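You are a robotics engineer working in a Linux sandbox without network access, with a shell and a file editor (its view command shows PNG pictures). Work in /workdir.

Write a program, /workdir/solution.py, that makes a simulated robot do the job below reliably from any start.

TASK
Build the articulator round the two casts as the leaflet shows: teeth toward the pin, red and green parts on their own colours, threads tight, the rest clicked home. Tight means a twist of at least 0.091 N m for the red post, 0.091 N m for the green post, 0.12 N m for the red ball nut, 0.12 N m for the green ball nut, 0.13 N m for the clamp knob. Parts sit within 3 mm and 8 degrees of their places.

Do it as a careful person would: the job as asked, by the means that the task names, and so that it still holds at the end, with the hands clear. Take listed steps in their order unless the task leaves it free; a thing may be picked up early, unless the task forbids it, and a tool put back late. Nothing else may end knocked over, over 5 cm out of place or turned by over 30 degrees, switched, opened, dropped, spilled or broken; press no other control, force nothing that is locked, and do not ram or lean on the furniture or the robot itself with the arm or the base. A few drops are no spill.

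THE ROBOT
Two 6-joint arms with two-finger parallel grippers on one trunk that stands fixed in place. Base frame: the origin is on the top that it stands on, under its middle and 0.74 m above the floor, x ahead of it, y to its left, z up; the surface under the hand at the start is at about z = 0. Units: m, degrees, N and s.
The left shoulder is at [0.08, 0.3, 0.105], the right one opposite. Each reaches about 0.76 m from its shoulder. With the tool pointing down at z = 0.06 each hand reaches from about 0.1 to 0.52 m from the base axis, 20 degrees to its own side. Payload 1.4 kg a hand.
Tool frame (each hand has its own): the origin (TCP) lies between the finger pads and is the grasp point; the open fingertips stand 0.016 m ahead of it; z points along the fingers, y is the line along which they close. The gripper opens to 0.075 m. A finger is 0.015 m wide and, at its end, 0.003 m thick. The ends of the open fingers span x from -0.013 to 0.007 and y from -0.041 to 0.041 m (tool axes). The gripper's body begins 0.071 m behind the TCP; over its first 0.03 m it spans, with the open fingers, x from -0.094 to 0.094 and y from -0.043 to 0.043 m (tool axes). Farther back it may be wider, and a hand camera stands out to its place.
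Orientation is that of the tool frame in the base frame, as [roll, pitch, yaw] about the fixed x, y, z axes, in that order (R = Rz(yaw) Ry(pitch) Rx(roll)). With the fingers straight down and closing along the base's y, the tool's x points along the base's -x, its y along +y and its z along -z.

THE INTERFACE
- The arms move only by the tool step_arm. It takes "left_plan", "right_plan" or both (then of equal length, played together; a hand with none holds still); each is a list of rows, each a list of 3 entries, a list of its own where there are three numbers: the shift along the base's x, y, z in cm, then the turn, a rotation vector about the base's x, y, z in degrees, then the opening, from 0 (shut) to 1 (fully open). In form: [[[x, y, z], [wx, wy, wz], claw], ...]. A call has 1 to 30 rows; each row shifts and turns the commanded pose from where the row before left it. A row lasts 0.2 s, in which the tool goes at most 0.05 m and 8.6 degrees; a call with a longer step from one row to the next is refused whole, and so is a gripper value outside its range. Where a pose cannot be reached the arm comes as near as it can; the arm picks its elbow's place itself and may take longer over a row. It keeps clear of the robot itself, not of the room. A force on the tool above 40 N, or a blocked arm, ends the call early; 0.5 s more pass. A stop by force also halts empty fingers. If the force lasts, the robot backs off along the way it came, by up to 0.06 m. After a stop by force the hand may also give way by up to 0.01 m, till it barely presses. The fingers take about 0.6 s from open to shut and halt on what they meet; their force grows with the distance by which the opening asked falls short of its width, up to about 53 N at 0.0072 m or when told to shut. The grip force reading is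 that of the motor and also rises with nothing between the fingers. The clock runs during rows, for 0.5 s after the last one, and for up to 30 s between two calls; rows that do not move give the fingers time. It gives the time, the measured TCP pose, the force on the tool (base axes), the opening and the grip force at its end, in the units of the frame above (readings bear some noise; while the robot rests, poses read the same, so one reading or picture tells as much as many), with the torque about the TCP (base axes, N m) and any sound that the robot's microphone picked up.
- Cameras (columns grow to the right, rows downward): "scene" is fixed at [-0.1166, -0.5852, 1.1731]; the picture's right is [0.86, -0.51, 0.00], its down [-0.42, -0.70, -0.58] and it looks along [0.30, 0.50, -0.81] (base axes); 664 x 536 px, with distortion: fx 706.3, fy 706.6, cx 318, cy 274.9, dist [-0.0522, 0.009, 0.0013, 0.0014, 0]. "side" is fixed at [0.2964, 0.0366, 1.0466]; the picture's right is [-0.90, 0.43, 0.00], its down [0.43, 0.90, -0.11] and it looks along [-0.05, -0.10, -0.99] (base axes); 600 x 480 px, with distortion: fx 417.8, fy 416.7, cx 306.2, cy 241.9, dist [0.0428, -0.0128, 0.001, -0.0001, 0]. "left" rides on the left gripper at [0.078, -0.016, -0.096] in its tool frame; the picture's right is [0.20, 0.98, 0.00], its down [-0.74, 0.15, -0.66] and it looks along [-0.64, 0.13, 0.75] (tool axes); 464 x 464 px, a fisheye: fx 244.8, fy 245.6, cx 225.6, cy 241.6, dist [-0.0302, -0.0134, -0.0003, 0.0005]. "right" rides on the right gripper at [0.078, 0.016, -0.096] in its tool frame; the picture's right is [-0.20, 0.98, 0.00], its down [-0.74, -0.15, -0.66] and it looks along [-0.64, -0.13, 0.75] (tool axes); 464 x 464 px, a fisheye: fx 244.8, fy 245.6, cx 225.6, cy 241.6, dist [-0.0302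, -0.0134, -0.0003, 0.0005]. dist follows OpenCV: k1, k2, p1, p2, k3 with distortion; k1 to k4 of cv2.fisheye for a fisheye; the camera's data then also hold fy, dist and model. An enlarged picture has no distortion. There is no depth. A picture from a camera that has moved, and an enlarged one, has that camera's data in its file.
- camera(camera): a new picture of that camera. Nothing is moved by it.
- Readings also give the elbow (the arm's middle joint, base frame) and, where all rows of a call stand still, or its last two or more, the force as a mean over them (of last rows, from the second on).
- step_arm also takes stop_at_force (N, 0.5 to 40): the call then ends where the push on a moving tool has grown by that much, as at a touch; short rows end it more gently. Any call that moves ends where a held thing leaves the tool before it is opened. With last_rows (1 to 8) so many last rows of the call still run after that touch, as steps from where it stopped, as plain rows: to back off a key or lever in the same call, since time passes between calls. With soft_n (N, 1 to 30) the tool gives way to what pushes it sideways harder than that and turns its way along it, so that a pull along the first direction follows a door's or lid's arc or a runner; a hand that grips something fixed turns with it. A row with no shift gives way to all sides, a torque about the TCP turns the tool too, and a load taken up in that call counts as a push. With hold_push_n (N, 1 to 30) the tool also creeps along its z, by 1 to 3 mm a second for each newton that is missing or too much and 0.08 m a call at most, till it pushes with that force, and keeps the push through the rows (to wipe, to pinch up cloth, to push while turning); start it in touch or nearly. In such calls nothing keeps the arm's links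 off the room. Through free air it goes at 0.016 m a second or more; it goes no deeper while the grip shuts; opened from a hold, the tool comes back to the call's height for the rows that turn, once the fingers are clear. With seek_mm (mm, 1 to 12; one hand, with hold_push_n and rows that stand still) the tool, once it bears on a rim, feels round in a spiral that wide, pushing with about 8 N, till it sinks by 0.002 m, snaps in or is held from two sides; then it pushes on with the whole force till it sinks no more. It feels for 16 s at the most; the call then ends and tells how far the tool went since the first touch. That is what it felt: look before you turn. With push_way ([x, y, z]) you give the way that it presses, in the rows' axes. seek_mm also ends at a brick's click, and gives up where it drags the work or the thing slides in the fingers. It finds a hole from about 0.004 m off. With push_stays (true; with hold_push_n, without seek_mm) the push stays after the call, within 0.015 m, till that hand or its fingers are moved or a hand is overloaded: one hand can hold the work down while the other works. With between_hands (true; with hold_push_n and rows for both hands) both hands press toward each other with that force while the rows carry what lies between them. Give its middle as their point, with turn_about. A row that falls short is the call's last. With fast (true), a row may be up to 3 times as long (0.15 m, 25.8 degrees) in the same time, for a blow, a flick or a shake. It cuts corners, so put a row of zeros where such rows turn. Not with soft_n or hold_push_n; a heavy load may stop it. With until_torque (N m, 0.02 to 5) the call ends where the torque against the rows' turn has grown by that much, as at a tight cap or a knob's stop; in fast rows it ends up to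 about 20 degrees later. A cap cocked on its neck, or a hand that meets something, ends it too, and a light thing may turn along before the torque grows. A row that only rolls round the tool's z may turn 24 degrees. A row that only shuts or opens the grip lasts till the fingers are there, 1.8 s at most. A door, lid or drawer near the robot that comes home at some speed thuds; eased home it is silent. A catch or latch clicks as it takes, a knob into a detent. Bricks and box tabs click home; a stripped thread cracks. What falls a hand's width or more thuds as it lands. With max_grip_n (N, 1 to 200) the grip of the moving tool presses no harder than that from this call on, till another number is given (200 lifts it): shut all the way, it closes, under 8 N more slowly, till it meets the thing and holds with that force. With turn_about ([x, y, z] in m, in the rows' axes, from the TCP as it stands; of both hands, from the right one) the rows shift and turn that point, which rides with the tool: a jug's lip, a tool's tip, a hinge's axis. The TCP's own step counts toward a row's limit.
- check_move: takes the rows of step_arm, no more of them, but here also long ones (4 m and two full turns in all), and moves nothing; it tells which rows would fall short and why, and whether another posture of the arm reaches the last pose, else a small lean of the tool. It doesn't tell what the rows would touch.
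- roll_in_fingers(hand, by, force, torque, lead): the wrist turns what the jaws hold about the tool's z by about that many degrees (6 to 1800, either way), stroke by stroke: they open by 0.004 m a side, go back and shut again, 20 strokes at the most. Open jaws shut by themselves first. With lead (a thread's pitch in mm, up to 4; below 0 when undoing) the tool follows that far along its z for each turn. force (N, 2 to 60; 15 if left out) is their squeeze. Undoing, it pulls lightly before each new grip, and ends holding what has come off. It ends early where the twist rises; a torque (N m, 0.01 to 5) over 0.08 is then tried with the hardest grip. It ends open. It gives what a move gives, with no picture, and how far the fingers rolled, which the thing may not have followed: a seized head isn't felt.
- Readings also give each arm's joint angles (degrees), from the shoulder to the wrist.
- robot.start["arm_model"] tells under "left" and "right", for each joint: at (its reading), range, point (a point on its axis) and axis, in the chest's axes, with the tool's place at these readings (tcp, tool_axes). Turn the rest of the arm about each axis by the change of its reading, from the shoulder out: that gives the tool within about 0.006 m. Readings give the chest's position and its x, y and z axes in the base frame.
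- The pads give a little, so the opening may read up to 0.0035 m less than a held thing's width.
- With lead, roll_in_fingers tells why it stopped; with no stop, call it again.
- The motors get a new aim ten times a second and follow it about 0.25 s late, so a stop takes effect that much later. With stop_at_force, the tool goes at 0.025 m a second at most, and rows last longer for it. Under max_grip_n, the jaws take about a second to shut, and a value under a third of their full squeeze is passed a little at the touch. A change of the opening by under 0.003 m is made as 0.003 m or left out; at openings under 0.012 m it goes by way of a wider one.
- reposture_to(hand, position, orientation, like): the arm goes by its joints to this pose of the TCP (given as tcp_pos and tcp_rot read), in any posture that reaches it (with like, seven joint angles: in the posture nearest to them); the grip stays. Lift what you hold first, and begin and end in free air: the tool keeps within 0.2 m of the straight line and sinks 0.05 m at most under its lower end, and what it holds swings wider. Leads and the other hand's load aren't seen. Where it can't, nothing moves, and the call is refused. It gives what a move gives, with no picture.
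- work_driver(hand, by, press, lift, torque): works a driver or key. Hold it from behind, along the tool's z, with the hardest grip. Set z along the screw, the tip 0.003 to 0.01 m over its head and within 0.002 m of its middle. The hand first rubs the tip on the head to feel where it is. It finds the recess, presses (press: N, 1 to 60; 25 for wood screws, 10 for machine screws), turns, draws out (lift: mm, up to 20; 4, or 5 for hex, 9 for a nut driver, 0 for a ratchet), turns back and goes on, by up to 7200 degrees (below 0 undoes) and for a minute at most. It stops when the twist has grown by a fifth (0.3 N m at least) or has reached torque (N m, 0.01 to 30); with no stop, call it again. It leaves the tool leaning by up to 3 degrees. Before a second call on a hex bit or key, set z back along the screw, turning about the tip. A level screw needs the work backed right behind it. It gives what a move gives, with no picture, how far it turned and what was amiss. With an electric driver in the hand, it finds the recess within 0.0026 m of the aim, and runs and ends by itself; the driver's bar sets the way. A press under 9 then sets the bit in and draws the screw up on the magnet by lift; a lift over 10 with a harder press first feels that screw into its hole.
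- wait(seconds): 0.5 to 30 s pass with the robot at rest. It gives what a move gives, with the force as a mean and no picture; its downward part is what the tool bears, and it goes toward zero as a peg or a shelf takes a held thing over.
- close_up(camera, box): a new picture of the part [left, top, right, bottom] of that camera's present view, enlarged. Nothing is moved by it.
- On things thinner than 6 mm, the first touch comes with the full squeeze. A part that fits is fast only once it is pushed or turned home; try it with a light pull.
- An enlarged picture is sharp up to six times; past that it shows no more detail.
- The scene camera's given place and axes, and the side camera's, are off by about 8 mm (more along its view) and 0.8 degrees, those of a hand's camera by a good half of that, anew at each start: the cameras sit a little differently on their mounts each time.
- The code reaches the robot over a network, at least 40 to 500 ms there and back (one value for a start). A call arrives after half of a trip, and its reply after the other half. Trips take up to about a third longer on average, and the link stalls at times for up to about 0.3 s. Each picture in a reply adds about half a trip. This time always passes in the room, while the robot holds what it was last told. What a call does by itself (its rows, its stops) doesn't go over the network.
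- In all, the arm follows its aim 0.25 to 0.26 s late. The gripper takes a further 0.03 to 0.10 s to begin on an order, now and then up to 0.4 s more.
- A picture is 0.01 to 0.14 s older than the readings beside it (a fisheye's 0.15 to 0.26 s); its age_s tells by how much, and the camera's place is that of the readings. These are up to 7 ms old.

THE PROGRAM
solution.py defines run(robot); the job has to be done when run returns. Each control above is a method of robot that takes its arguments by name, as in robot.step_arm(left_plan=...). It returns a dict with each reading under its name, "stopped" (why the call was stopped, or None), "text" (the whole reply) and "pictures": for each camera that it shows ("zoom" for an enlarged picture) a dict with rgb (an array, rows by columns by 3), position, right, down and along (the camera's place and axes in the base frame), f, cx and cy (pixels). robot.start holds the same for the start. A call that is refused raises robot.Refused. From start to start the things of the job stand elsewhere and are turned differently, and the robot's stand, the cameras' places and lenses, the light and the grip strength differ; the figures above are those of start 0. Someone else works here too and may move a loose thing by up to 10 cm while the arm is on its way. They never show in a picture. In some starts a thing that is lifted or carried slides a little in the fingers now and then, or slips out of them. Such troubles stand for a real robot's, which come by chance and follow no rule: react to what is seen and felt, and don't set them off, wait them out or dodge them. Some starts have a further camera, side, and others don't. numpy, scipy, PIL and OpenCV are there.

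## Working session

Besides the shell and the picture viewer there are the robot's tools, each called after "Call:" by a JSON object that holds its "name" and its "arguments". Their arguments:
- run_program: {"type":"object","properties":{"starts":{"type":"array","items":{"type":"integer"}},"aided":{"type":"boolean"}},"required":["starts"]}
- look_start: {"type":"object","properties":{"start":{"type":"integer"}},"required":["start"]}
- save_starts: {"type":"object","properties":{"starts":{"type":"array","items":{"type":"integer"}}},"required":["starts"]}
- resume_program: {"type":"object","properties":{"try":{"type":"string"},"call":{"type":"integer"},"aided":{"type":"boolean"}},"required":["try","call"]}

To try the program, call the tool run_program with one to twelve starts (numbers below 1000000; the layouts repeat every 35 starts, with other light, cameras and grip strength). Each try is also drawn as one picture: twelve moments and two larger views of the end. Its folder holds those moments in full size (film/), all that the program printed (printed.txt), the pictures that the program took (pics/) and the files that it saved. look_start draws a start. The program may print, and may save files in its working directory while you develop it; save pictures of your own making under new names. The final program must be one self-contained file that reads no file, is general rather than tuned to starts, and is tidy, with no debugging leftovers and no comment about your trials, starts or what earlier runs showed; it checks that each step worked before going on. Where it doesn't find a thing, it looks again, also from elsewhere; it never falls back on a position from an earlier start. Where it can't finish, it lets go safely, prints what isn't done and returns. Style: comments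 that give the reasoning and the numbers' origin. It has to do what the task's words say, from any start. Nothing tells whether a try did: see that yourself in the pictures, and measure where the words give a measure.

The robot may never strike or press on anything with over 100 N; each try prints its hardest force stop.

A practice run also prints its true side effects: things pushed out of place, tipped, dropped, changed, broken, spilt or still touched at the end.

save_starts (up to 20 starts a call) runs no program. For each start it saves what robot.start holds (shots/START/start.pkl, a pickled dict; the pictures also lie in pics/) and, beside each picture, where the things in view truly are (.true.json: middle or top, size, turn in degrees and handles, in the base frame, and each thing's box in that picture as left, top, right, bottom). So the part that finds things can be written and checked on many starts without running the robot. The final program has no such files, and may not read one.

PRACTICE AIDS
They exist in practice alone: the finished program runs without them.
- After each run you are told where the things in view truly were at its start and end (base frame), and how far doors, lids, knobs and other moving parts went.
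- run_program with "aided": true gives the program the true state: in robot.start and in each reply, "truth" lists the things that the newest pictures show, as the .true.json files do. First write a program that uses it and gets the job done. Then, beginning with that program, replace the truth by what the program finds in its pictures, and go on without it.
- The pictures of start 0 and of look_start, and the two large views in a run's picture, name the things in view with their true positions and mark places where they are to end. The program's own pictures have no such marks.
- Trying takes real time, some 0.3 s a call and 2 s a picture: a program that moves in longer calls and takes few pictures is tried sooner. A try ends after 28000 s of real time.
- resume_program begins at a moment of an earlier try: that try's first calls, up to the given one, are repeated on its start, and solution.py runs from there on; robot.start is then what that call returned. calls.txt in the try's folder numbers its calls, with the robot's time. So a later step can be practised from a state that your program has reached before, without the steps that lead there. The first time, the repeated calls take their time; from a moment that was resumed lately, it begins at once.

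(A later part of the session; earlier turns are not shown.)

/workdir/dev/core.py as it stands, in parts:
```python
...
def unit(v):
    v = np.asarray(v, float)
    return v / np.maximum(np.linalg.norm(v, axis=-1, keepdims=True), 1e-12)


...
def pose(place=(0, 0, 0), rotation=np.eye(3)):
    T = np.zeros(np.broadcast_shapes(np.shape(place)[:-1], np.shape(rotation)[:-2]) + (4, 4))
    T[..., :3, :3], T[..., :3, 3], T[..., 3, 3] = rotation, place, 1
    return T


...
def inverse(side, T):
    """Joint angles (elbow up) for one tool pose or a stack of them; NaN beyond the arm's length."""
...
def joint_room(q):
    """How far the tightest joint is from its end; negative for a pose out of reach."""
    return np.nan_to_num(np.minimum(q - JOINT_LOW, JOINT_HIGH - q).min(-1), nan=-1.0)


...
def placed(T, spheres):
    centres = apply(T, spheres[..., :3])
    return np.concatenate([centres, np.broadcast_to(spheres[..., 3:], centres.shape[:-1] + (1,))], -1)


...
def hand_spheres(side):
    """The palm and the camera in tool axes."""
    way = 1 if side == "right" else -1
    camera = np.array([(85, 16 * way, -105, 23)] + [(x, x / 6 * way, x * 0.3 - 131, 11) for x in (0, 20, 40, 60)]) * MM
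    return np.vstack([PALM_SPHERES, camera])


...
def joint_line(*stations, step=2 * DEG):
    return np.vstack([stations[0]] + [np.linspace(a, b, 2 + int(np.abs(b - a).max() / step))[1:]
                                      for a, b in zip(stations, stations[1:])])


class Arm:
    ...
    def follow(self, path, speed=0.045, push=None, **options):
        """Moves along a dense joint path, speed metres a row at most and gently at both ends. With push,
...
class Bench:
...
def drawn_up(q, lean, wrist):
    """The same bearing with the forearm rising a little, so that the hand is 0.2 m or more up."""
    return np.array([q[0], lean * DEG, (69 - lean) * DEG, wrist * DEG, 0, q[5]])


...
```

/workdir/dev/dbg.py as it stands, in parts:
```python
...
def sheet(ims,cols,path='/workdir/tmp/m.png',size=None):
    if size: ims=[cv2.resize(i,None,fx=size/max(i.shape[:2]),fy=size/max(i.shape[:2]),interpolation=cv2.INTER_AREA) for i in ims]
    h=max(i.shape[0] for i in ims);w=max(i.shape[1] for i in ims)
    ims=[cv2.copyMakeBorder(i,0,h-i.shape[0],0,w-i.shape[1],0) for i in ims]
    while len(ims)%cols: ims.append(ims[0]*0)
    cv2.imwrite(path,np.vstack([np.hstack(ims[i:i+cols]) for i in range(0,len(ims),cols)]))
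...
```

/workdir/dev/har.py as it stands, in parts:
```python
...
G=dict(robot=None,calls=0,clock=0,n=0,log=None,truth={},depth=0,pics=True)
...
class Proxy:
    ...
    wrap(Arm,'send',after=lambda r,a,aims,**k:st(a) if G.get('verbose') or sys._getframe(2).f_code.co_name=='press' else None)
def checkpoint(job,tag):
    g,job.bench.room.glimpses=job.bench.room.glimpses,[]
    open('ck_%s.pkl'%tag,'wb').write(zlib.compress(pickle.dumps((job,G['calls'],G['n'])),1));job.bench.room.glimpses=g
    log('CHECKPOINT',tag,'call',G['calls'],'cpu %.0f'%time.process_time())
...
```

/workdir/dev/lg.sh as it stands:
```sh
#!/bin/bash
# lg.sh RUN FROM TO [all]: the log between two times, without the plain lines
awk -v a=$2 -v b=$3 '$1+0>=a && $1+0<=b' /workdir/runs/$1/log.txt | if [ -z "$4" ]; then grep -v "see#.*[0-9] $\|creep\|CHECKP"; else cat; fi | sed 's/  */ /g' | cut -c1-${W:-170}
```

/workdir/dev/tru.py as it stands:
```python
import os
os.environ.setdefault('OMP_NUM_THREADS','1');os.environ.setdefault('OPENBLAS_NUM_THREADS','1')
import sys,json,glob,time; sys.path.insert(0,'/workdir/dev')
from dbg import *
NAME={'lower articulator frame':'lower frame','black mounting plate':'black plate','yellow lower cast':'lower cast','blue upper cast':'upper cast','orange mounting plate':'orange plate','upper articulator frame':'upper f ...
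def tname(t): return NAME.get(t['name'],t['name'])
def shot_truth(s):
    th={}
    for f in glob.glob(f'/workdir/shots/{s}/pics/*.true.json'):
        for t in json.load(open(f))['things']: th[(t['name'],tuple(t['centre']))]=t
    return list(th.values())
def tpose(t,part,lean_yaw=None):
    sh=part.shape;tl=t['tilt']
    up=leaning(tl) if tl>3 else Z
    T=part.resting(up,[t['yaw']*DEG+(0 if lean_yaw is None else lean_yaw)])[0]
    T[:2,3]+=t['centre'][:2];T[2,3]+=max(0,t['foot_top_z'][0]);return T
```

```bash
cd /workdir && W=130 dev/lg.sh 022_start20 819 857 all | head -50; grep "TRUE red ball\|height_over" runs/022_start20/log.txt | tail -10 | cut -c1-110
```

```text
 819.7 grasp = p[116.7 65.2 23.2] F[-0.9 2.2 -0.5] Mz-0.05 w16.7
 821.5 see#147 le red ball nut 0.40 su0.9 d[-0.0 0.1 0.5] 1.9 
 821.5 mate red ball nut
 825.9 travel = left p[279.0 21.0 127.4] F[-2.0 -1.5 4.2] Mz0.13 w16.7
 825.9 see#148 le red ball nut 0.40 su0.4 d[0.4 -0.7 0.3] 1.4 
 825.9 see#149 le red ball nut 0.46 su0.3 d[0.1 -0.2 0.0] 0.1 
 825.9 see#150 le lower frame 0.63 su1.1 d[4.9 -1.9 1.5] 1.5 
 827.5 see#151 le red ball nut 0.45 su0.6 d[0.2 -0.3 0.1] 0.2 
 827.5 see#152 le lower frame 0.64 su1.2 d[0.1 0.7 1.2] 0.4 
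 827.5 see#153 sc red ball nut - su0.0 d[0.0 0.0 0.0] 0.0 REJ
 827.5 see#154 sc lower frame - su0.0 d[0.0 0.0 0.0] 0.0 REJ
 827.5 see#155 si red ball nut 0.55 su0.8 d[-0.6 -1.4 0.0] 0.3 
 827.5 see#156 si lower frame 0.63 su3.2 d[-1.4 2.0 -0.1] 0.6 
 829.4 see#157 le red ball nut 0.48 su0.3 d[0.0 -0.0 0.0] 0.1 
 829.4 see#158 le lower frame 0.72 su0.5 d[0.2 -0.3 0.6] 0.1 
 835.5 creep = [0.0 0.0 0.0 0.4 -0.1 -0.1]
 835.5 see#159 le red ball nut 0.48 su0.3 d[0.0 -0.0 0.0] 0.1 
 835.5 see#160 le lower frame 0.70 su1.1 d[-1.7 -0.6 -0.1] 0.3 
 841.4 creep = [0.0 0.0 0.0 0.5 -0.0 0.1]
 841.4 see#161 le red ball nut 0.47 su0.2 d[0.0 -0.0 0.0] 0.1 
 841.4 see#162 le lower frame 0.71 su0.3 d[-0.5 -0.1 -0.1] 0.1 
 847.3 creep = [0.0 0.0 0.0 0.4 0.0 0.1]
 847.3 see#163 le red ball nut 0.49 su0.1 d[0.0 -0.0 0.0] 0.1 
 847.3 see#164 le lower frame 0.72 su0.2 d[-0.1 0.0 -0.0] 0.0 
 853.3 creep = [0.0 0.0 0.0 0.2 -0.2 0.0]
 853.3 see#165 le red ball nut 0.49 su0.1 d[0.0 -0.0 0.0] 0.0 
 853.3 see#166 le lower frame 0.71 su0.5 d[-0.7 -0.2 0.1] 0.1 
 853.3 close_in = J2 0.82 rest [-0.6 0.2 -0.7] tilt 0.2 p[281.6 21.6 111.6] F[1.1 0.3 -1.7] Mz-0.01 w16.7
 855.5 sink = p[281.0 21.5 106.2] F[-6.3 5.0 4.6] Mz0.05 w16.7
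 855.5 see#167 le red ball nut 0.46 su0.2 d[0.0 -0.1 0.0] 0.2 
 855.5 see#168 le lower frame 0.73 su0.6 d[-0.0 1.2 -1.4] 0.3 
 855.5 TRUE red ball nut rel [-47.7 58.3 107.0] yaw -157 tilt 4 z [94.0 120.0] frame [220.0 -16.0] -104.0
 855.5 height_over_seat = 9.2 off [0.8 -0.8]
 884.2  TRUE red ball nut rel [-49.4 56.9 104.0] yaw -156 tilt 0 z [92.0 117.0] frame [220.0 -16.0] -104.0
 884.2  height_over_seat = 6.8 off [0.2 0.1]
 895.1  TRUE red ball nut rel [-47.1 61.1 107.0] yaw -155 tilt 1 z [95.0 120.0] frame [220.0 -16.0] -103.0
 895.1  height_over_seat = 9.7 off [2.8 -1.5]
 923.9  TRUE red ball nut rel [-45.7 59.4 107.0] yaw -155 tilt 1 z [95.0 120.0] frame [220.0 -16.0] -103.0
 923.9  height_over_seat = 9.1 off [-0.4 -1.2]
 952.4  TRUE red ball nut rel [-45.7 59.4 107.0] yaw -155 tilt 1 z [95.0 120.0] frame [220.0 -16.0] -103.0
 952.4  height_over_seat = 9.1 off [-0.3 -1.1]
 981.1  TRUE red ball nut rel [-43.9 60.8 107.0] yaw -155 tilt 1 z [95.0 120.0] frame [220.0 -16.0] -103.0
 981.1  height_over_seat = 9.0 off [1.0 -2.8]
```

```bash
cd /workdir && W=150 dev/lg.sh 022_start0 915 990 | grep -v "send\|sink\|sc lower\|close_in\|travel" | head -20;echo;  W=150 dev/lg.sh 022_start13 764 1022 | grep -v "send\|sink\|sc lower\|close_in" | head -40
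```

```text
 915.2 TRUE green post rel [50.5 55.8 56.0] yaw -118 tilt 0 z [16.0 95.0] frame [309.0 143.0] -102.0
 915.2 settle green post seen [50.8 56.2 16.9] tilt 0.2
 915.2 ===== cross bar
 915.2 plan cross bar left final=True tilt 0>0 take[-25.0 0.0 2.4] q[-20 36 82 63 0 -50]>[-32 16 93 71 0 68] 0.2s
 919.9 pick cross bar
 927.8 grasp = p[413.0 132.7 17.8] F[-2.8 0.6 -0.6] Mz0.01 w19.0
 929.8 mate cross bar
 939.0 see#144 si cross bar - su0.0 d[0.0 0.0 0.0] 0.0 REJ
 965.4 TRUE cross bar rel [1.4 55.6 88.0] yaw 179 tilt 2 z [84.0 93.0] frame [309.0 143.0] -102.0
 965.4 height_over_seat = 6.6 off [-0.3 -0.4]
 978.3 press = False p[358.2 160.5 96.0] F[1.4 -0.9 1.3] Mz0.05 w19.0
 981.4 TRUE cross bar rel [0.4 55.4 82.0] yaw 179 tilt 0 z [78.0 86.0] frame [309.0 143.0] -102.0
 981.4 settle cross bar seen [0.7 56.0 77.1] tilt 1.9
 981.4 ===== red ball nut
 981.4 plan red ball nut left final=True tilt 20>75 take[0.0 1.4 6.1] q[-31 46 70 80 -12 36]>[ 1 -26 162 -24 44 15] 0.7s
 987.1 see#160 le red ball nut 0.01 su1.0 d[-3.6 -1.0 -0.2] 0.6 REJ
 987.1 FAIL Traceback (most recent call last):
 987.1 END cpu 60

 764.9 TRUE green post rel [49.8 56.5 56.0] yaw 23 tilt 0 z [16.0 95.0] frame [329.0 237.0] -96.0
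 764.9 settle green post seen [50.8 56.2 16.2] tilt 0.1
 764.9 ===== cross bar
 764.9 plan cross bar left final=True tilt 0>0 take[-25.0 0.0 2.4] q[ -1 30 91 59 0 -70]>[-16 13 97 70 0 78] 0.2s
 768.8 travel = left p[436.3 252.0 49.9] F[-4.1 -0.7 1.0] Mz0.13 w30.6
 768.8 pick cross bar
 784.2 grasp = p[431.0 250.8 21.4] F[-4.5 0.0 0.3] Mz0.02 w18.9
 786.1 mate cross bar
 792.9 travel = left p[381.0 256.8 141.2] F[1.4 0.5 3.6] Mz0.09 w18.9
 795.2 see#140 si cross bar - su0.3 d[0.0 -0.0 0.2] 0.0 REJ
 822.1 TRUE cross bar rel [-0.4 56.3 89.0] yaw -180 tilt 2 z [85.0 93.0] frame [329.0 237.0] -96.0
 822.1 height_over_seat = 6.7 off [-0.2 -0.3]
 833.5 press = False p[379.6 257.7 100.0] F[-0.2 -0.4 -1.0] Mz-0.02 w18.9
 836.2 TRUE cross bar rel [0.6 56.4 82.0] yaw -180 tilt 0 z [78.0 86.0] frame [329.0 237.0] -96.0
 836.2 settle cross bar seen [1.4 56.8 77.1] tilt 3.3
 836.2 ===== red ball nut
 836.2 plan red ball nut left final=True tilt 37>53 take[0.0 5.3 2.4] q[-60 -36 156 39 -32 -55]>[ 25 30 99 78 47 -57] 0.6s
 842.4 travel = left p[192.4 183.3 59.8] F[2.2 -1.6 3.8] Mz-0.11 w26.9
 842.4 pick red ball nut
 851.5 see#158 le red ball nut 0.35 su0.6 d[0.4 0.5 0.4] 0.1 REJ
 874.7 grasp = p[188.8 191.7 18.7] F[0.4 0.7 -0.3] Mz0.05 w16.6
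 876.5 see#162 le red ball nut 0.31 su0.5 d[-0.1 0.4 0.1] 0.3 REJ
 876.5 mate red ball nut
 882.3 travel = left p[378.6 284.3 132.5] F[-0.8 0.2 2.4] Mz-0.01 w16.6
 914.0 TRUE red ball nut rel [-48.8 57.2 107.0] yaw -165 tilt 4 z [94.0 120.0] frame [329.0 237.0] -96.0
 914.0 height_over_seat = 10.5 off [1.2 -0.2]
 942.6 TRUE red ball nut rel [-49.7 56.1 104.0] yaw -167 tilt 0 z [92.0 117.0] frame [330.0 237.0] -96.0
 942.6 height_over_seat = 10.6 off [0.6 0.7]
 946.3 see#197 le red ball nut 0.23 su0.3 d[-0.0 -0.1 0.0] 0.4 REJ
 953.0 see#199 le red ball nut 0.22 su0.5 d[-0.0 -0.1 -0.0] 0.3 REJ
 959.9 see#201 le red ball nut 0.23 su0.3 d[-0.0 -0.1 0.0] 0.2 REJ
 966.6 see#203 le red ball nut 0.26 su0.4 d[-0.0 -0.1 0.0] 0.4 REJ
 973.5 see#205 le red ball nut 0.35 su0.2 d[-0.0 -0.0 0.1] 0.1 REJ
 976.0 TRUE red ball nut rel [-50.7 56.0 104.0] yaw -168 tilt 0 z [92.0 117.0] frame [331.0 240.0] -96.0
 976.0 height_over_seat = 8.5 off [0.9 1.6]
 979.9 see#209 le red ball nut 0.35 su0.4 d[0.0 0.0 0.2] 0.1 REJ
 986.6 see#211 le red ball nut 0.30 su0.1 d[0.0 -0.0 0.0] 0.2 REJ
 993.4 see#213 le red ball nut 0.32 su0.4 d[0.0 -0.0 0.2] 0.2 REJ
 993.4 see#214 le lower frame 0.27 su2.4 d[-1.5 1.3 0.2] 0.2 REJ
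 995.4 see#216 le lower frame 0.33 su2.1 d[-1.1 0.3 1.1] 0.6 REJ
```

```bash
cd /workdir/dev && python3 - <<'E'
import cv2
from dbg import sheet
L=[('022_start20',147),('022_start20',165),('022_start20',166),('022_start20',156),('022_start13',158),('022_start13',162),('022_start13',197),('022_start13',198),('022_start0',160)]
sheet([cv2.imread(f'/workdir/runs/{r}/ov/{i:04d}.jpg') for r,i in L],3,size=464)
E
```

```text
(no output)
```

View /workdir/tmp/m.png

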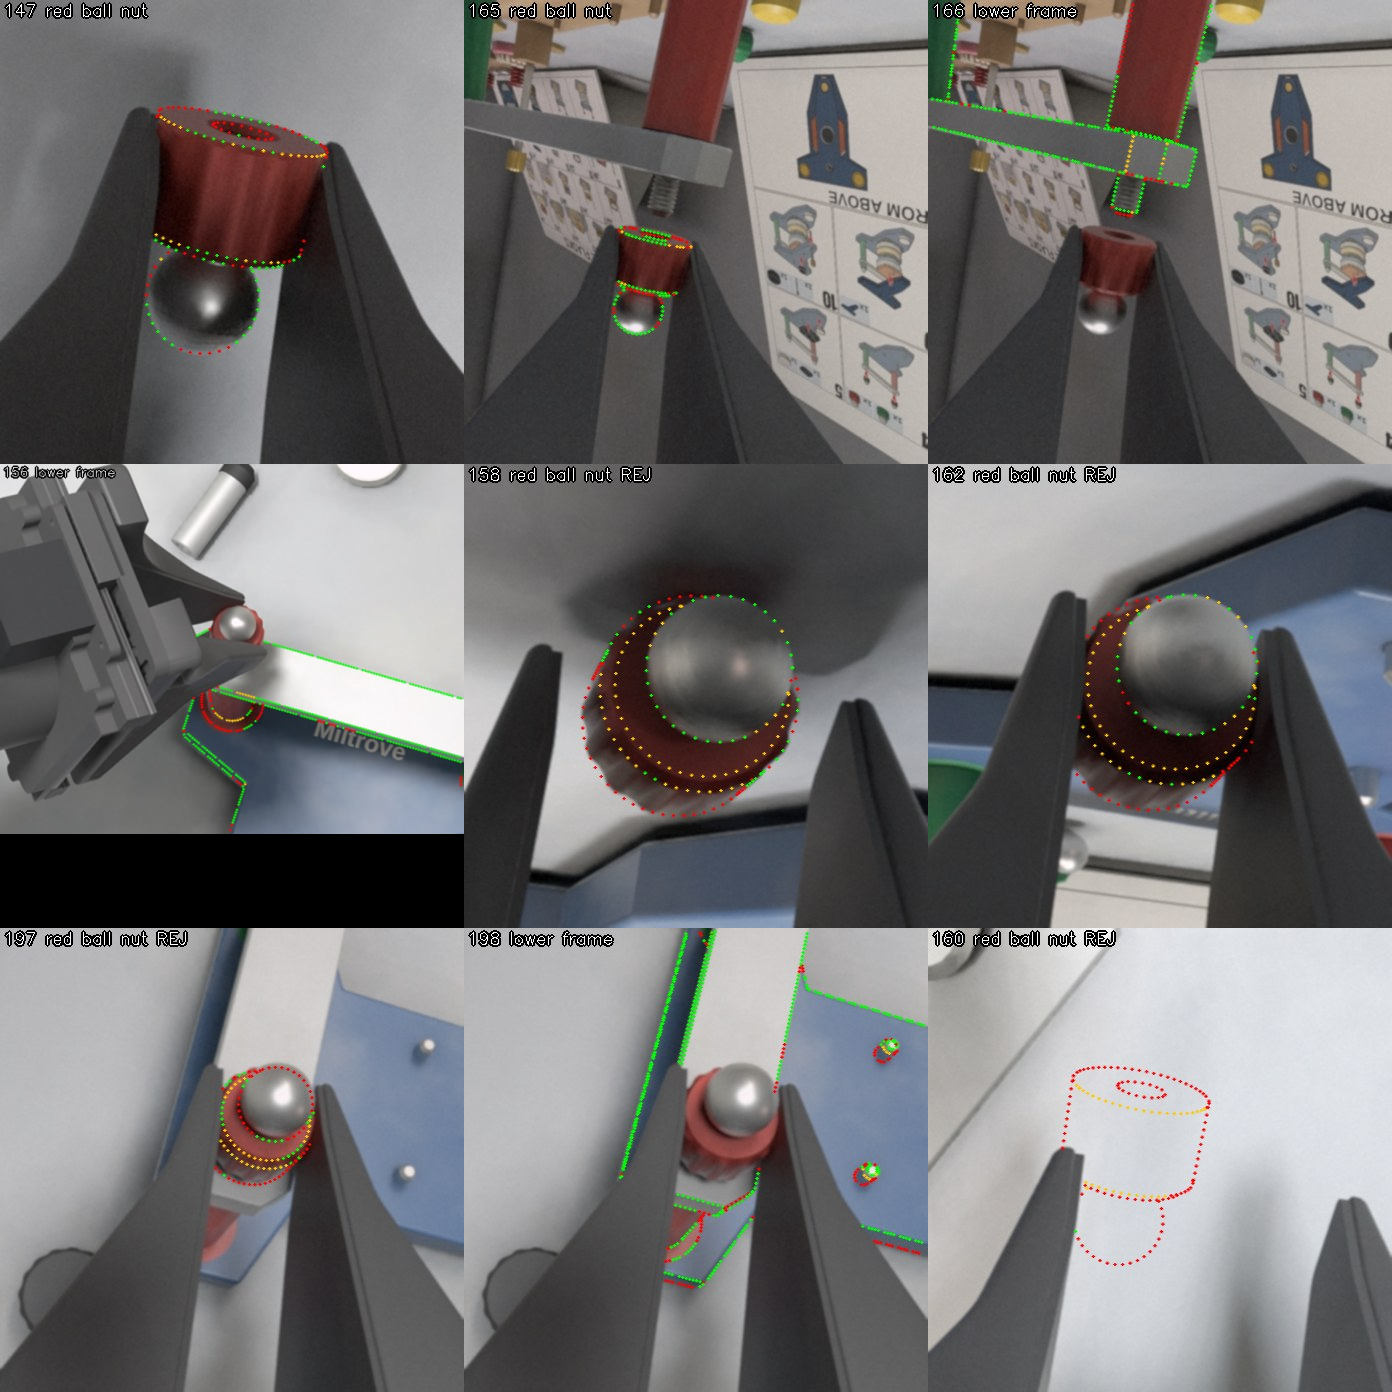

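```bash
cd /workdir && sed -n '700,703p' runs/022_start20/calls.txt | cut -c1-300; grep CHECKP runs/022_start*/log.txt | grep " 04 "; python3 - <<'E'
s=open('/workdir/dev/har.py').read()
s=s.replace("def checkpoint(job,tag):","""    snd=Arm.send
    def send(a,aims,**k):
        b=a.wrist.reading;r=snd(a,aims,**k)
        with open('sends.pkl','ab') as f: pickle.dump((G['clock'],a.side,sys._getframe(1).f_code.co_name,sys._getframe(2).f_code.co_name,a.load is not None,b,np.array(aims),a.wrist.reading,r,a.force,a.torque),f)
        return r
    Arm.send=send
def checkpoint(job,tag):""")
open('/workdir/dev/har.py','w').write(s)
E
cat > solution.py <<'E'
import sys; sys.path.insert(0,'/workdir/dev')
from har import *
def run(robot):
    G.update(robot=robot,log=open('log.txt','w'),aided=False);B=Bench(Proxy());rng=np.random.default_rng(1);out=[]
    for arm in B.arms:
        arm.follow(joint_line(arm.wrist.q, drawn_up(arm.wrist.q, 15, 83), arm.parking))
    for arm in B.arms:
        g=1 if arm.side=='left' else -1;n=0
        while n<14:
            T=pose(ARM_BASE[arm.side]*(1,1,0)+rot(Z*g*rng.uniform(-.9,-.2))@X*rng.uniform(.15,.38)+Z*rng.uniform(.15,.2),rot(unit([*rng.normal(size=2),0])*rng.uniform(0,80)*DEG)@rot(Z*rng.uniform(-2,2))@TOOL_DOWN)
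            q=inverse(arm.side,T)
            if not joint_room(q)>8*DEG or placed(T,hand_spheres(arm.side))[:,2].min()<.15: continue
            n+=1;arm.follow(joint_line(arm.wrist.q,drawn_up(arm.wrist.q,-10,60),drawn_up(q,-10,60),q));q=arm.wrist.reading
            for way in (1,-1):
                w=way*np.array([1,1,-1,1,1,1]);b=arm.wrist.reading;aims=[q+w*DEG*x for x in (1.5,2.5,3,3.3,3.5,3.5)];arm.send(aims);out.append((arm.side,q,w,b,aims[-1],arm.wrist.reading))
            b=arm.wrist.reading;arm.send([b]*2);out.append((arm.side,q,w*0,b,b,arm.wrist.reading))
        arm.follow(joint_line(arm.wrist.q,drawn_up(arm.wrist.q,-10,60),arm.parking))
    pickle.dump(out,open('lag.pkl','wb'))
E
```

```text
700 874.3 s step_arm
701 875.3 s step_arm
702 876.1 s step_arm
703 876.1 s close_up
runs/022_start0/log.txt: 981.4 CHECKPOINT 04 call 687 cpu 59
runs/022_start13/log.txt: 836.2 CHECKPOINT 04 call 683 cpu 63
runs/022_start20/log.txt: 748.9 CHECKPOINT 04 call 584 cpu 107
```

Call:
{"name": "run_program", "arguments": {"starts": [20,3,13]}}

```text
start 20: the program ran to its end; ended at 300 s after 119 calls; force stops 0; side effects: none; picture: runs/023_start20/film.png
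truly, at the start (base frame, m): lower articulator frame middle [0.218, -0.023, 0.014], turned -98.0 degrees; black mounting plate middle [0.148, 0.153, 0.007], turned 148.0 degrees; yellow lower cast middle [-0.014, 0.152, 0.017], turned -15.0 degrees; blue upper cast middle [0.24, -0.185, 0.021], turned 109.0 degrees; orange mounting plate middle [0.054, -0.137, 0.015], turned 156.0 degrees; cross bar middle [0.405, -0.06, 0.004], turned -12.0 degrees; upper articulator frame middle [0.337, 0.158, 0.01], turned -6.0 degrees; guide pin middle [0.364, -0.304, 0.061], turned -90.0 degrees; pin table middle [0.393, -0.031, 0.005], turned -119.0 degrees; red post middle [0.364, -0.136, 0.05], turned -90.0 degrees; green post middle [0.364, -0.178, 0.05], turned -90.0 degrees; red ball nut middle [0.459, -0.264, 0.009], turned 139.0 degrees; green ball nut middle [0.436, -0.171, 0.009], turned -177.0 degrees; clamp knob middle [0.151, -0.251, 0.007], turned 129.0 degrees; joint cap middle [0.238, -0.259, 0.006], turned 161.0 degrees; joint cap middle [0.406, -0.101, 0.006], turned 59.0 degrees
truly, at the end (base frame, m): lower articulator frame middle [0.218, -0.023, 0.014], turned -98.0 degrees; black mounting plate middle [0.148, 0.153, 0.007], turned 148.0 degrees; yellow lower cast middle [-0.014, 0.152, 0.017], turned -15.0 degrees; blue upper cast middle [0.24, -0.185, 0.021], turned 109.0 degrees; orange mounting plate middle [0.054, -0.137, 0.015], turned 156.0 degrees; cross bar middle [0.405, -0.06, 0.004], turned -12.0 degrees; upper articulator frame middle [0.337, 0.158, 0.01], turned -6.0 degrees; guide pin middle [0.364, -0.304, 0.061], turned -90.0 degrees; pin table middle [0.393, -0.031, 0.005], turned -119.0 degrees; red post middle [0.364, -0.136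, 0.05], turned -90.0 degrees; green post middle [0.364, -0.178, 0.05], turned -90.0 degrees; red ball nut middle [0.459, -0.264, 0.009], turned 139.0 degrees; green ball nut middle [0.436, -0.171, 0.009], turned -177.0 degrees; clamp knob middle [0.151, -0.251, 0.007], turned 129.0 degrees; joint cap middle [0.238, -0.259, 0.006], turned 161.0 degrees; joint cap middle [0.406, -0.101, 0.006], turned 59.0 degrees

start 3: the program ran to its end; ended at 324 s after 120 calls; force stops 0; side effects: none; picture: runs/023_start3/film.png
truly, at the start (base frame, m): lower articulator frame middle [0.3, -0.27, 0.014], turned -90.0 degrees; black mounting plate middle [0.29, -0.057, 0.007], turned -69.0 degrees; yellow lower cast middle [0.066, -0.127, 0.017], turned -172.0 degrees; blue upper cast middle [0.281, -0.447, 0.021], turned 52.0 degrees; orange mounting plate middle [0.146, -0.409, 0.015], turned 168.0 degrees; cross bar middle [0.482, -0.296, 0.004], turned 67.0 degrees; upper articulator frame middle [0.426, -0.123, 0.01], turned 96.0 degrees; guide pin middle [0.414, -0.554, 0.061], turned -90.0 degrees; pin table middle [0.059, -0.468, 0.005], turned -50.0 degrees; red post middle [0.414, -0.386, 0.05], turned -90.0 degrees; green post middle [0.414, -0.428, 0.05], turned -90.0 degrees; red ball nut middle [0.454, -0.281, 0.008], turned 171.0 degrees; green ball nut middle [0.404, -0.333, 0.009], turned -159.0 degrees; clamp knob middle [0.453, -0.318, 0.01], turned 66.0 degrees; joint cap middle [0.473, -0.608, 0.006], turned 54.0 degrees; joint cap middle [0.49, -0.436, 0.006], turned 45.0 degrees
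truly, at the end (base frame, m): lower articulator frame middle [0.3, -0.27, 0.014], turned -90.0 degrees; black mounting plate middle [0.29, -0.057, 0.007], turned -69.0 degrees; yellow lower cast middle [0.066, -0.127, 0.017], turned -172.0 degrees; blue upper cast middle [0.281, -0.447, 0.021], turned 52.0 degrees; orange mounting plate middle [0.146, -0.409, 0.015], turned 168.0 degrees; cross bar middle [0.482, -0.296, 0.004], turned 67.0 degrees; upper articulator frame middle [0.426, -0.123, 0.01], turned 96.0 degrees; guide pin middle [0.414, -0.554, 0.061], turned -90.0 degrees; pin table middle [0.059, -0.468, 0.005], turned -50.0 degrees; red post middle [0.414, -0.386, 0.05], turned -90.0 degrees; green post middle [0.414, -0.428, 0.05], turned -90.0 degrees; red ball nut middle [0.454, -0.281, 0.008], turned 171.0 degrees; green ball nut middle [0.404, -0.333, 0.009], turned -159.0 degrees; clamp knob middle [0.453, -0.318, 0.01], turned 66.0 degrees; joint cap middle [0.473, -0.608, 0.006], turned 54.0 degrees; joint cap middle [0.49, -0.436, 0.006], turned 45.0 degrees

start 13: the program ran to its end; ended at 311 s after 119 calls; force stops 0; side effects: none; picture: runs/023_start13/film.png
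truly, at the start (base frame, m): lower articulator frame middle [0.33, 0.238, 0.014], turned -93.0 degrees; black mounting plate middle [0.09, 0.497, 0.007], turned 142.0 degrees; yellow lower cast middle [0.177, 0.389, 0.017], turned 60.0 degrees; blue upper cast middle [0.183, 0.091, 0.021], turned 101.0 degrees; orange mounting plate middle [0.286, 0.107, 0.015], turned -118.0 degrees; cross bar middle [0.461, 0.271, 0.004], turned -113.0 degrees; upper articulator frame middle [0.391, 0.413, 0.01], turned -89.0 degrees; guide pin middle [0.414, -0.054, 0.061], turned -90.0 degrees; pin table middle [0.161, -0.021, 0.005], turned 69.0 degrees; red post middle [0.414, 0.114, 0.05], turned -90.0 degrees; green post middle [0.414, 0.072, 0.05], turned -90.0 degrees; red ball nut middle [0.202, 0.194, 0.009], turned 178.0 degrees; green ball nut middle [0.495, 0.214, 0.009], turned 149.0 degrees; clamp knob middle [0.449, 0.293, 0.01], turned 115.0 degrees; joint cap middle [0.474, 0.019, 0.006], turned -101.0 degrees; joint cap middle [0.297, 0.036, 0.006], turned -24.0 degrees
truly, at the end (base frame, m): lower articulator frame middle [0.33, 0.238, 0.014], turned -93.0 degrees; black mounting plate middle [0.09, 0.497, 0.007], turned 142.0 degrees; yellow lower cast middle [0.177, 0.389, 0.017], turned 60.0 degrees; blue upper cast middle [0.183, 0.091, 0.021], turned 101.0 degrees; orange mounting plate middle [0.286, 0.107, 0.015], turned -118.0 degrees; cross bar middle [0.461, 0.271, 0.004], turned -113.0 degrees; upper articulator frame middle [0.391, 0.413, 0.01], turned -89.0 degrees; guide pin middle [0.414, -0.054, 0.061], turned -90.0 degrees; pin table middle [0.161, -0.021, 0.005], turned 69.0 degrees; red post middle [0.414, 0.114, 0.05], turned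 -90.0 degrees; green post middle [0.414, 0.072, 0.05], turned -90.0 degrees; red ball nut middle [0.202, 0.194, 0.009], turned 178.0 degrees; green ball nut middle [0.495, 0.214, 0.009], turned 149.0 degrees; clamp knob middle [0.449, 0.293, 0.01], turned 115.0 degrees; joint cap middle [0.474, 0.019, 0.006], turned -101.0 degrees; joint cap middle [0.297, 0.036, 0.006], turned -24.0 degrees
```

```bash
cd /workdir; ls; wc -l src/*; ls dev; ls runs | tail -8; cat solution.py | head -80
```

```text
dev
pics
runs
shots
solution.py
src
start0
tmp
    20 src/00_head.py
    71 src/10_geom.py
    85 src/20_kin.py
    66 src/22_hand.py
   155 src/30_shape.py
   156 src/32_parts.py
   171 src/36_belief.py
    95 src/38_kit.py
   299 src/40_view.py
    52 src/44_camera.py
   173 src/50_arm.py
   119 src/60_find.py
   105 src/62_room.py
   185 src/64_bench.py
   191 src/66_plan.py
   299 src/70_hands.py
    68 src/80_job.py
  2310 total
__pycache__
build.py
cal1.py
cal3.py
cam.py
conv.py
core.py
d1.py
d2.py
d3.py
dbg.py
ds.py
exp.py
fg1.py
fr1.py
har.py
kinfit.py
lay.py
lay1.py
leaf.py
lg.sh
mont.py
odd.py
orth.py
ov.py
p1.py
rm1.py
sf1.py
sf2.py
sf3.py
sf4.py
sf5.py
sf6.py
shapefit.py
simple.py
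sv.py
tru.py
v1.py
020_start20
021_start0
022_start0
022_start13
022_start20
023_start13
023_start20
023_start3
import sys; sys.path.insert(0,'/workdir/dev')
from har import *
def run(robot):
    G.update(robot=robot,log=open('log.txt','w'),aided=False);B=Bench(Proxy());rng=np.random.default_rng(1);out=[]
    for arm in B.arms:
        arm.follow(joint_line(arm.wrist.q, drawn_up(arm.wrist.q, 15, 83), arm.parking))
    for arm in B.arms:
        g=1 if arm.side=='left' else -1;n=0
        while n<14:
            T=pose(ARM_BASE[arm.side]*(1,1,0)+rot(Z*g*rng.uniform(-.9,-.2))@X*rng.uniform(.15,.38)+Z*rng.uniform(.15,.2),rot(unit([*rng.normal(size=2),0])*rng.uniform(0,80)*DEG)@rot(Z*rng.uniform(-2,2))@TOOL_DOWN)
            q=inverse(arm.side,T)
            if not joint_room(q)>8*DEG or placed(T,hand_spheres(arm.side))[:,2].min()<.15: continue
            n+=1;arm.follow(joint_line(arm.wrist.q,drawn_up(arm.wrist.q,-10,60),drawn_up(q,-10,60),q));q=arm.wrist.reading
            for way in (1,-1):
                w=way*np.array([1,1,-1,1,1,1]);b=arm.wrist.reading;aims=[q+w*DEG*x for x in (1.5,2.5,3,3.3,3.5,3.5)];arm.send(aims);out.append((arm.side,q,w,b,aims[-1],arm.wrist.reading))
            b=arm.wrist.reading;arm.send([b]*2);out.append((arm.side,q,w*0,b,b,arm.wrist.reading))
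        arm.follow(joint_line(arm.wrist.q,drawn_up(arm.wrist.q,-10,60),arm.parking))
    pickle.dump(out,open('lag.pkl','wb'))
```

```bash
cd /workdir; cat src/00_head.py src/10_geom.py src/20_kin.py src/22_hand.py
```

```text
"""Builds the dental articulator of the leaflet with two soft arms."""
import itertools
import math
from collections import namedtuple

import cv2
import numpy as np
from scipy import ndimage
from scipy.spatial import ConvexHull
from scipy.spatial.distance import cdist
from scipy.spatial.transform import Rotation

MM = 0.001
DEG = math.pi / 180
X, Y, Z = np.eye(3)


class Setback(Exception):
    """A step did not work out, and is to be tried again from a new look."""


# ======================================================================================
# Poses. A pose is a 4 x 4 matrix; lengths are metres and angles radians.
# ======================================================================================

def unit(v):
    v = np.asarray(v, float)
    return v / np.maximum(np.linalg.norm(v, axis=-1, keepdims=True), 1e-12)


def rot(vector):
    """Rotation matrix of a rotation vector, or a stack of them."""
    vector = np.array(vector, float)
    if vector.ndim == 1:
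        return cv2.Rodrigues(vector)[0]
    return Rotation.from_rotvec(vector.reshape(-1, 3)).as_matrix().reshape(vector.shape + (3,))


def rotvec(matrix):
    return Rotation.from_matrix(matrix[:3, :3]).as_rotvec()


def pose(place=(0, 0, 0), rotation=np.eye(3)):
    T = np.zeros(np.broadcast_shapes(np.shape(place)[:-1], np.shape(rotation)[:-2]) + (4, 4))
    T[..., :3, :3], T[..., :3, 3], T[..., 3, 3] = rotation, place, 1
    return T


def inv(T):
    return pose(-T[:3, :3].T @ T[:3, 3], T[:3, :3].T)


def apply(T, points):
    """The points as placed by T; a stack of poses gives a stack of point lists."""
    return np.asarray(points, float) @ np.swapaxes(T[..., :3, :3], -1, -2) + (
        T[:3, 3] if T.ndim == 2 else T[..., None, :3, 3])


def shifted(T, shift):
    return pose(T[..., :3, 3] + shift, T[..., :3, :3])


def nudged(T, step):
    """T shifted by step[:3] and turned about its own origin by step[3:], both in outer axes."""
    return pose(T[:3, 3] + step[:3], rot(step[3:]) @ T[:3, :3])


def difference(A, B):
    """The step that nudges B onto A."""
    return np.r_[A[:3, 3] - B[:3, 3], rotvec(A[:3, :3] @ B[:3, :3].T)]


def angle_between(a, b):
    return math.atan2(np.linalg.norm(np.cross(a, b)), np.dot(a, b))


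def swing(a, b):
    """The smallest rotation that takes direction a to direction b."""
    axis = np.cross(a, b)
    if np.linalg.norm(axis) < 1e-9:
        axis = np.cross(a, X if abs(a[0]) < 0.9 else Y)
    return rot(unit(axis) * angle_between(a, b))


def yaw_of(T):
    return math.atan2(T[1, 0], T[0, 0])


def wrapped(angle):
    return (angle + math.pi) % (2 * math.pi) - math.pi


# ======================================================================================
# Arm geometry, worked out from the joint axes in robot.start["arm_model"]. The left arm is the
# mirror image of the right one, so its joints 1, 5 and 6 are counted the other way round here.
# ======================================================================================

SIDES = ("left", "right")
ARM_BASE = {"left": np.array([0.06, 0.3, 0.105]), "right": np.array([0.06, -0.3, 0.105])}
SHOULDER_OUT, UPPER_ARM, FOREARM, WRIST = 0.02, 0.264, 0.25224, 0.074
FOREARM_KINK = 13.76 * DEG
TCP_FROM_WRIST = np.array([0.044, 0.0, 0.1663])        # the fingers stand beside the roll axis
JOINT_LOW = np.array([-148, -88, 2, -88, -88, -118]) * DEG
JOINT_HIGH = np.array([148, 118, 175, 88, 88, 118]) * DEG
TOOL_DOWN = np.diag([-1.0, 1.0, -1.0])


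def link_frames(side, q):
    """Poses of the upper arm, forearm, wrist link, wrist centre and tool, also for a stack of q."""
    q1, q2, q3, q4, q5, q6 = np.moveaxis(q, -1, 0)[..., None]
    turn = rot(Z * q1)
    place = ARM_BASE[side] + SHOULDER_OUT * turn[..., 0]
    frames = []
    for lean, length in ((q2, UPPER_ARM), (q2 + q3 - FOREARM_KINK, FOREARM), (q2 + q3 + q4, WRIST)):
        axes = turn @ rot(Y * lean)
        frames.append(pose(place, axes))
        place = place + axes[..., 2] * length
    axes = axes @ rot(X * q5)
    frames.append(pose(place, axes))
    axes = axes @ rot(Z * q6)
    return frames + [pose(place + axes @ TCP_FROM_WRIST, axes)]


def forward(side, q):
    return link_frames(side, q)[-1]


def jacobian(side, q):
    """Shift and turn of the TCP for a turn of each joint."""
    upper, fore, wrist, centre, tool = link_frames(side, q)
    points = np.array([ARM_BASE[side]] + [T[:3, 3] for T in (upper, fore, wrist, centre, centre)])
    axes = np.array([Z, upper[:3, 1], upper[:3, 1], upper[:3, 1], centre[:3, 0], centre[:3, 2]])
    return np.vstack([np.cross(axes, tool[:3, 3] - points).T, axes.T])


def inverse(side, T):
    """Joint angles (elbow up) for one tool pose or a stack of them; NaN beyond the arm's length."""
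    R = T[..., :3, :3]
    w = T[..., :3, 3] - R @ TCP_FROM_WRIST - ARM_BASE[side]
    q1 = np.arctan2(w[..., 1], w[..., 0])
    c, s = np.cos(q1)[..., None], np.sin(q1)[..., None]
    out, across = c * R[..., 0, :] + s * R[..., 1, :], c * R[..., 1, :] - s * R[..., 0, :]
    lean = np.arctan2(out[..., 2], R[..., 2, 2]) % (2 * math.pi)
    r = np.hypot(w[..., 0], w[..., 1]) - SHOULDER_OUT - WRIST * np.sin(lean)
    h = w[..., 2] - WRIST * np.cos(lean)
    with np.errstate(invalid="ignore"):
        bend = np.arccos((r * r + h * h - UPPER_ARM ** 2 - FOREARM ** 2) / (2 * UPPER_ARM * FOREARM))
    q2 = np.arctan2(r, h) - np.arctan2(FOREARM * np.sin(bend), UPPER_ARM + FOREARM * np.cos(bend))
    q3 = bend + FOREARM_KINK
    return np.stack([q1, q2, q3, lean - q2 - q3, -np.arcsin(np.clip(across[..., 2], -1, 1)),
                     np.arctan2(across[..., 0], across[..., 1])], -1)


def joint_room(q):
    """How far the tightest joint is from its end; negative for a pose out of reach."""
    return np.nan_to_num(np.minimum(q - JOINT_LOW, JOINT_HIGH - q).min(-1), nan=-1.0)


def inverse_leaning(side, T):
    """As inverse(), but the tool leans outward where the wrist cannot bend so far, as happens high up."""
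    for _ in range(5):
        q = inverse(side, T)
        excess = np.nan_to_num(np.maximum(q[..., 3:4] - 82 * DEG, 0), nan=10 * DEG)
        axis = np.cross(unit((T[..., :3, 3] - ARM_BASE[side]) * (1, 1, 0)), Z)
        T = pose(T[..., :3, 3], rot(axis * 0.7 * excess) @ T[..., :3, :3])
    return inverse(side, T)


def weight_torques(q):
    """What the arm's weight adds to the torques of joints 2 to 4 (N m) over that in the middle of the
    bench. The masses (1.4, 1.0 and 1.45 kg) are guesses from the links' sizes; only ratios matter."""
    upper, fore, hand = np.sin([q[1], q[1] + q[2] - FOREARM_KINK, q[1] + q[2] + q[3]])
    fourth = 1.45 * 0.09 * hand
    third = fourth + (0.13 + 1.45 * FOREARM) * fore
    return 9.81 * np.array([third + (1.4 * 0.13 + 2.45 * UPPER_ARM) * upper, third, fourth]) - (7.0, 4.7, 0.0)



# The robot's bulk, as spheres (x, y, z, radius), measured in the fixed cameras' pictures. The big ones
# have a few millimetres to spare, since a degree of error moves them more than it does the fingertips.

# Sections of a finger in mm: tool z, its inner and outer face from the gripping plane, and its heel in x.
FINGER_SECTIONS = np.array([(16, 0, 2.75, -4.5), (2.5, 0, 5.15, -16.8), (-11.3, 0.85, 7.65, -29.3),
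                            (-39, 2.5, 19.2, -54.6), (-53, 3.4, 25, -95)])
FINGER_FRONT = 6.5
TIP = np.array([0.001, 0.0, 0.016])                     # the middle between the fingertips, in tool axes


def blade_spheres():
    spheres = []
    for z in (14.6, 12, 8.5, 4, -2, -9, -17, -26, -36, -47):
        inner, outer, heel = (np.interp(-z, -FINGER_SECTIONS[:, 0], FINGER_SECTIONS[:, k]) for k in (1, 2, 3))
        radius = (outer - inner) / 2
        spheres += [(x, inner + radius, z, radius) for x in np.linspace(heel + radius, FINGER_FRONT - radius, 4)]
    return np.array(spheres + [(x, 14, -60, 14) for x in (-83, -63, -43, -23, -3)]) * MM


BLADE_SPHERES = blade_spheres()
PALM_SPHERES = np.array([(x, y, -78, 16) for x in (-83, -63, -43, -23, -3) for y in (-34, -11, 11, 34)]
                        + [(-44, 0, z, 34) for z in (-105, -130, -166)]) * MM


def placed(T, spheres):
    centres = apply(T, spheres[..., :3])
    return np.concatenate([centres, np.broadcast_to(spheres[..., 3:], centres.shape[:-1] + (1,))], -1)


def gap_between(spheres, others):
    """The least gap from each of a stack of sphere lists to one other list."""
    flat = spheres.reshape(-1, 4)
    gaps = (cdist(flat[:, :3], others[:, :3]) - others[:, 3]).min(1) - flat[:, 3]
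    return gaps.reshape(spheres.shape[:-1]).min(-1)


def finger_spheres(opening):
    """Both blades in tool axes, for one opening or a stack of them."""
    blade = BLADE_SPHERES + np.multiply.outer(opening, (0, 0.5, 0, 0))[..., None, :]
    return np.concatenate([blade, blade * (1, -1, 1, 1)], -2)


def hand_spheres(side):
    """The palm and the camera in tool axes."""
    way = 1 if side == "right" else -1
    camera = np.array([(85, 16 * way, -105, 23)] + [(x, x / 6 * way, x * 0.3 - 131, 11) for x in (0, 20, 40, 60)]) * MM
    return np.vstack([PALM_SPHERES, camera])


LINK_SPHERES = [np.linspace((0, 0, 0, 0.04), (0, 0, UPPER_ARM, 0.047), 7),
                np.linspace((-0.058, 0, 0.014, 0.045), (0, 0, FOREARM, 0.04), 7),
                np.array([(0, 0, 0.037, 0.04), (-0.03, 0, WRIST, 0.042), (-0.058, 0, WRIST, 0.042)])]


def link_spheres(side, q):
    """Upper arm, forearm and wrist link, with the motor that stands out from it, in base axes."""
    return np.concatenate([placed(T, spheres) for T, spheres in zip(link_frames(side, q), LINK_SPHERES)], -2)


# The mast between the arms, and the arms' feet with their plates.
STAND_SPHERES = np.array([(-0.33 * z, 0, z, 0.05 if z < 0.1 else 0.03) for z in np.arange(0.02, 0.9, 0.03)]
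                         + [(0.06, y, z, 0.05) for y in (-0.3, 0.3) for z in (0.02, 0.06, 0.1)])
PLATE_SPHERES = np.array([(x, y + d, 0, 0.022) for x in (0.035, 0.06, 0.085) for y in (-0.3, 0.3)
                          for d in np.linspace(-0.085, 0.085, 7)])
```

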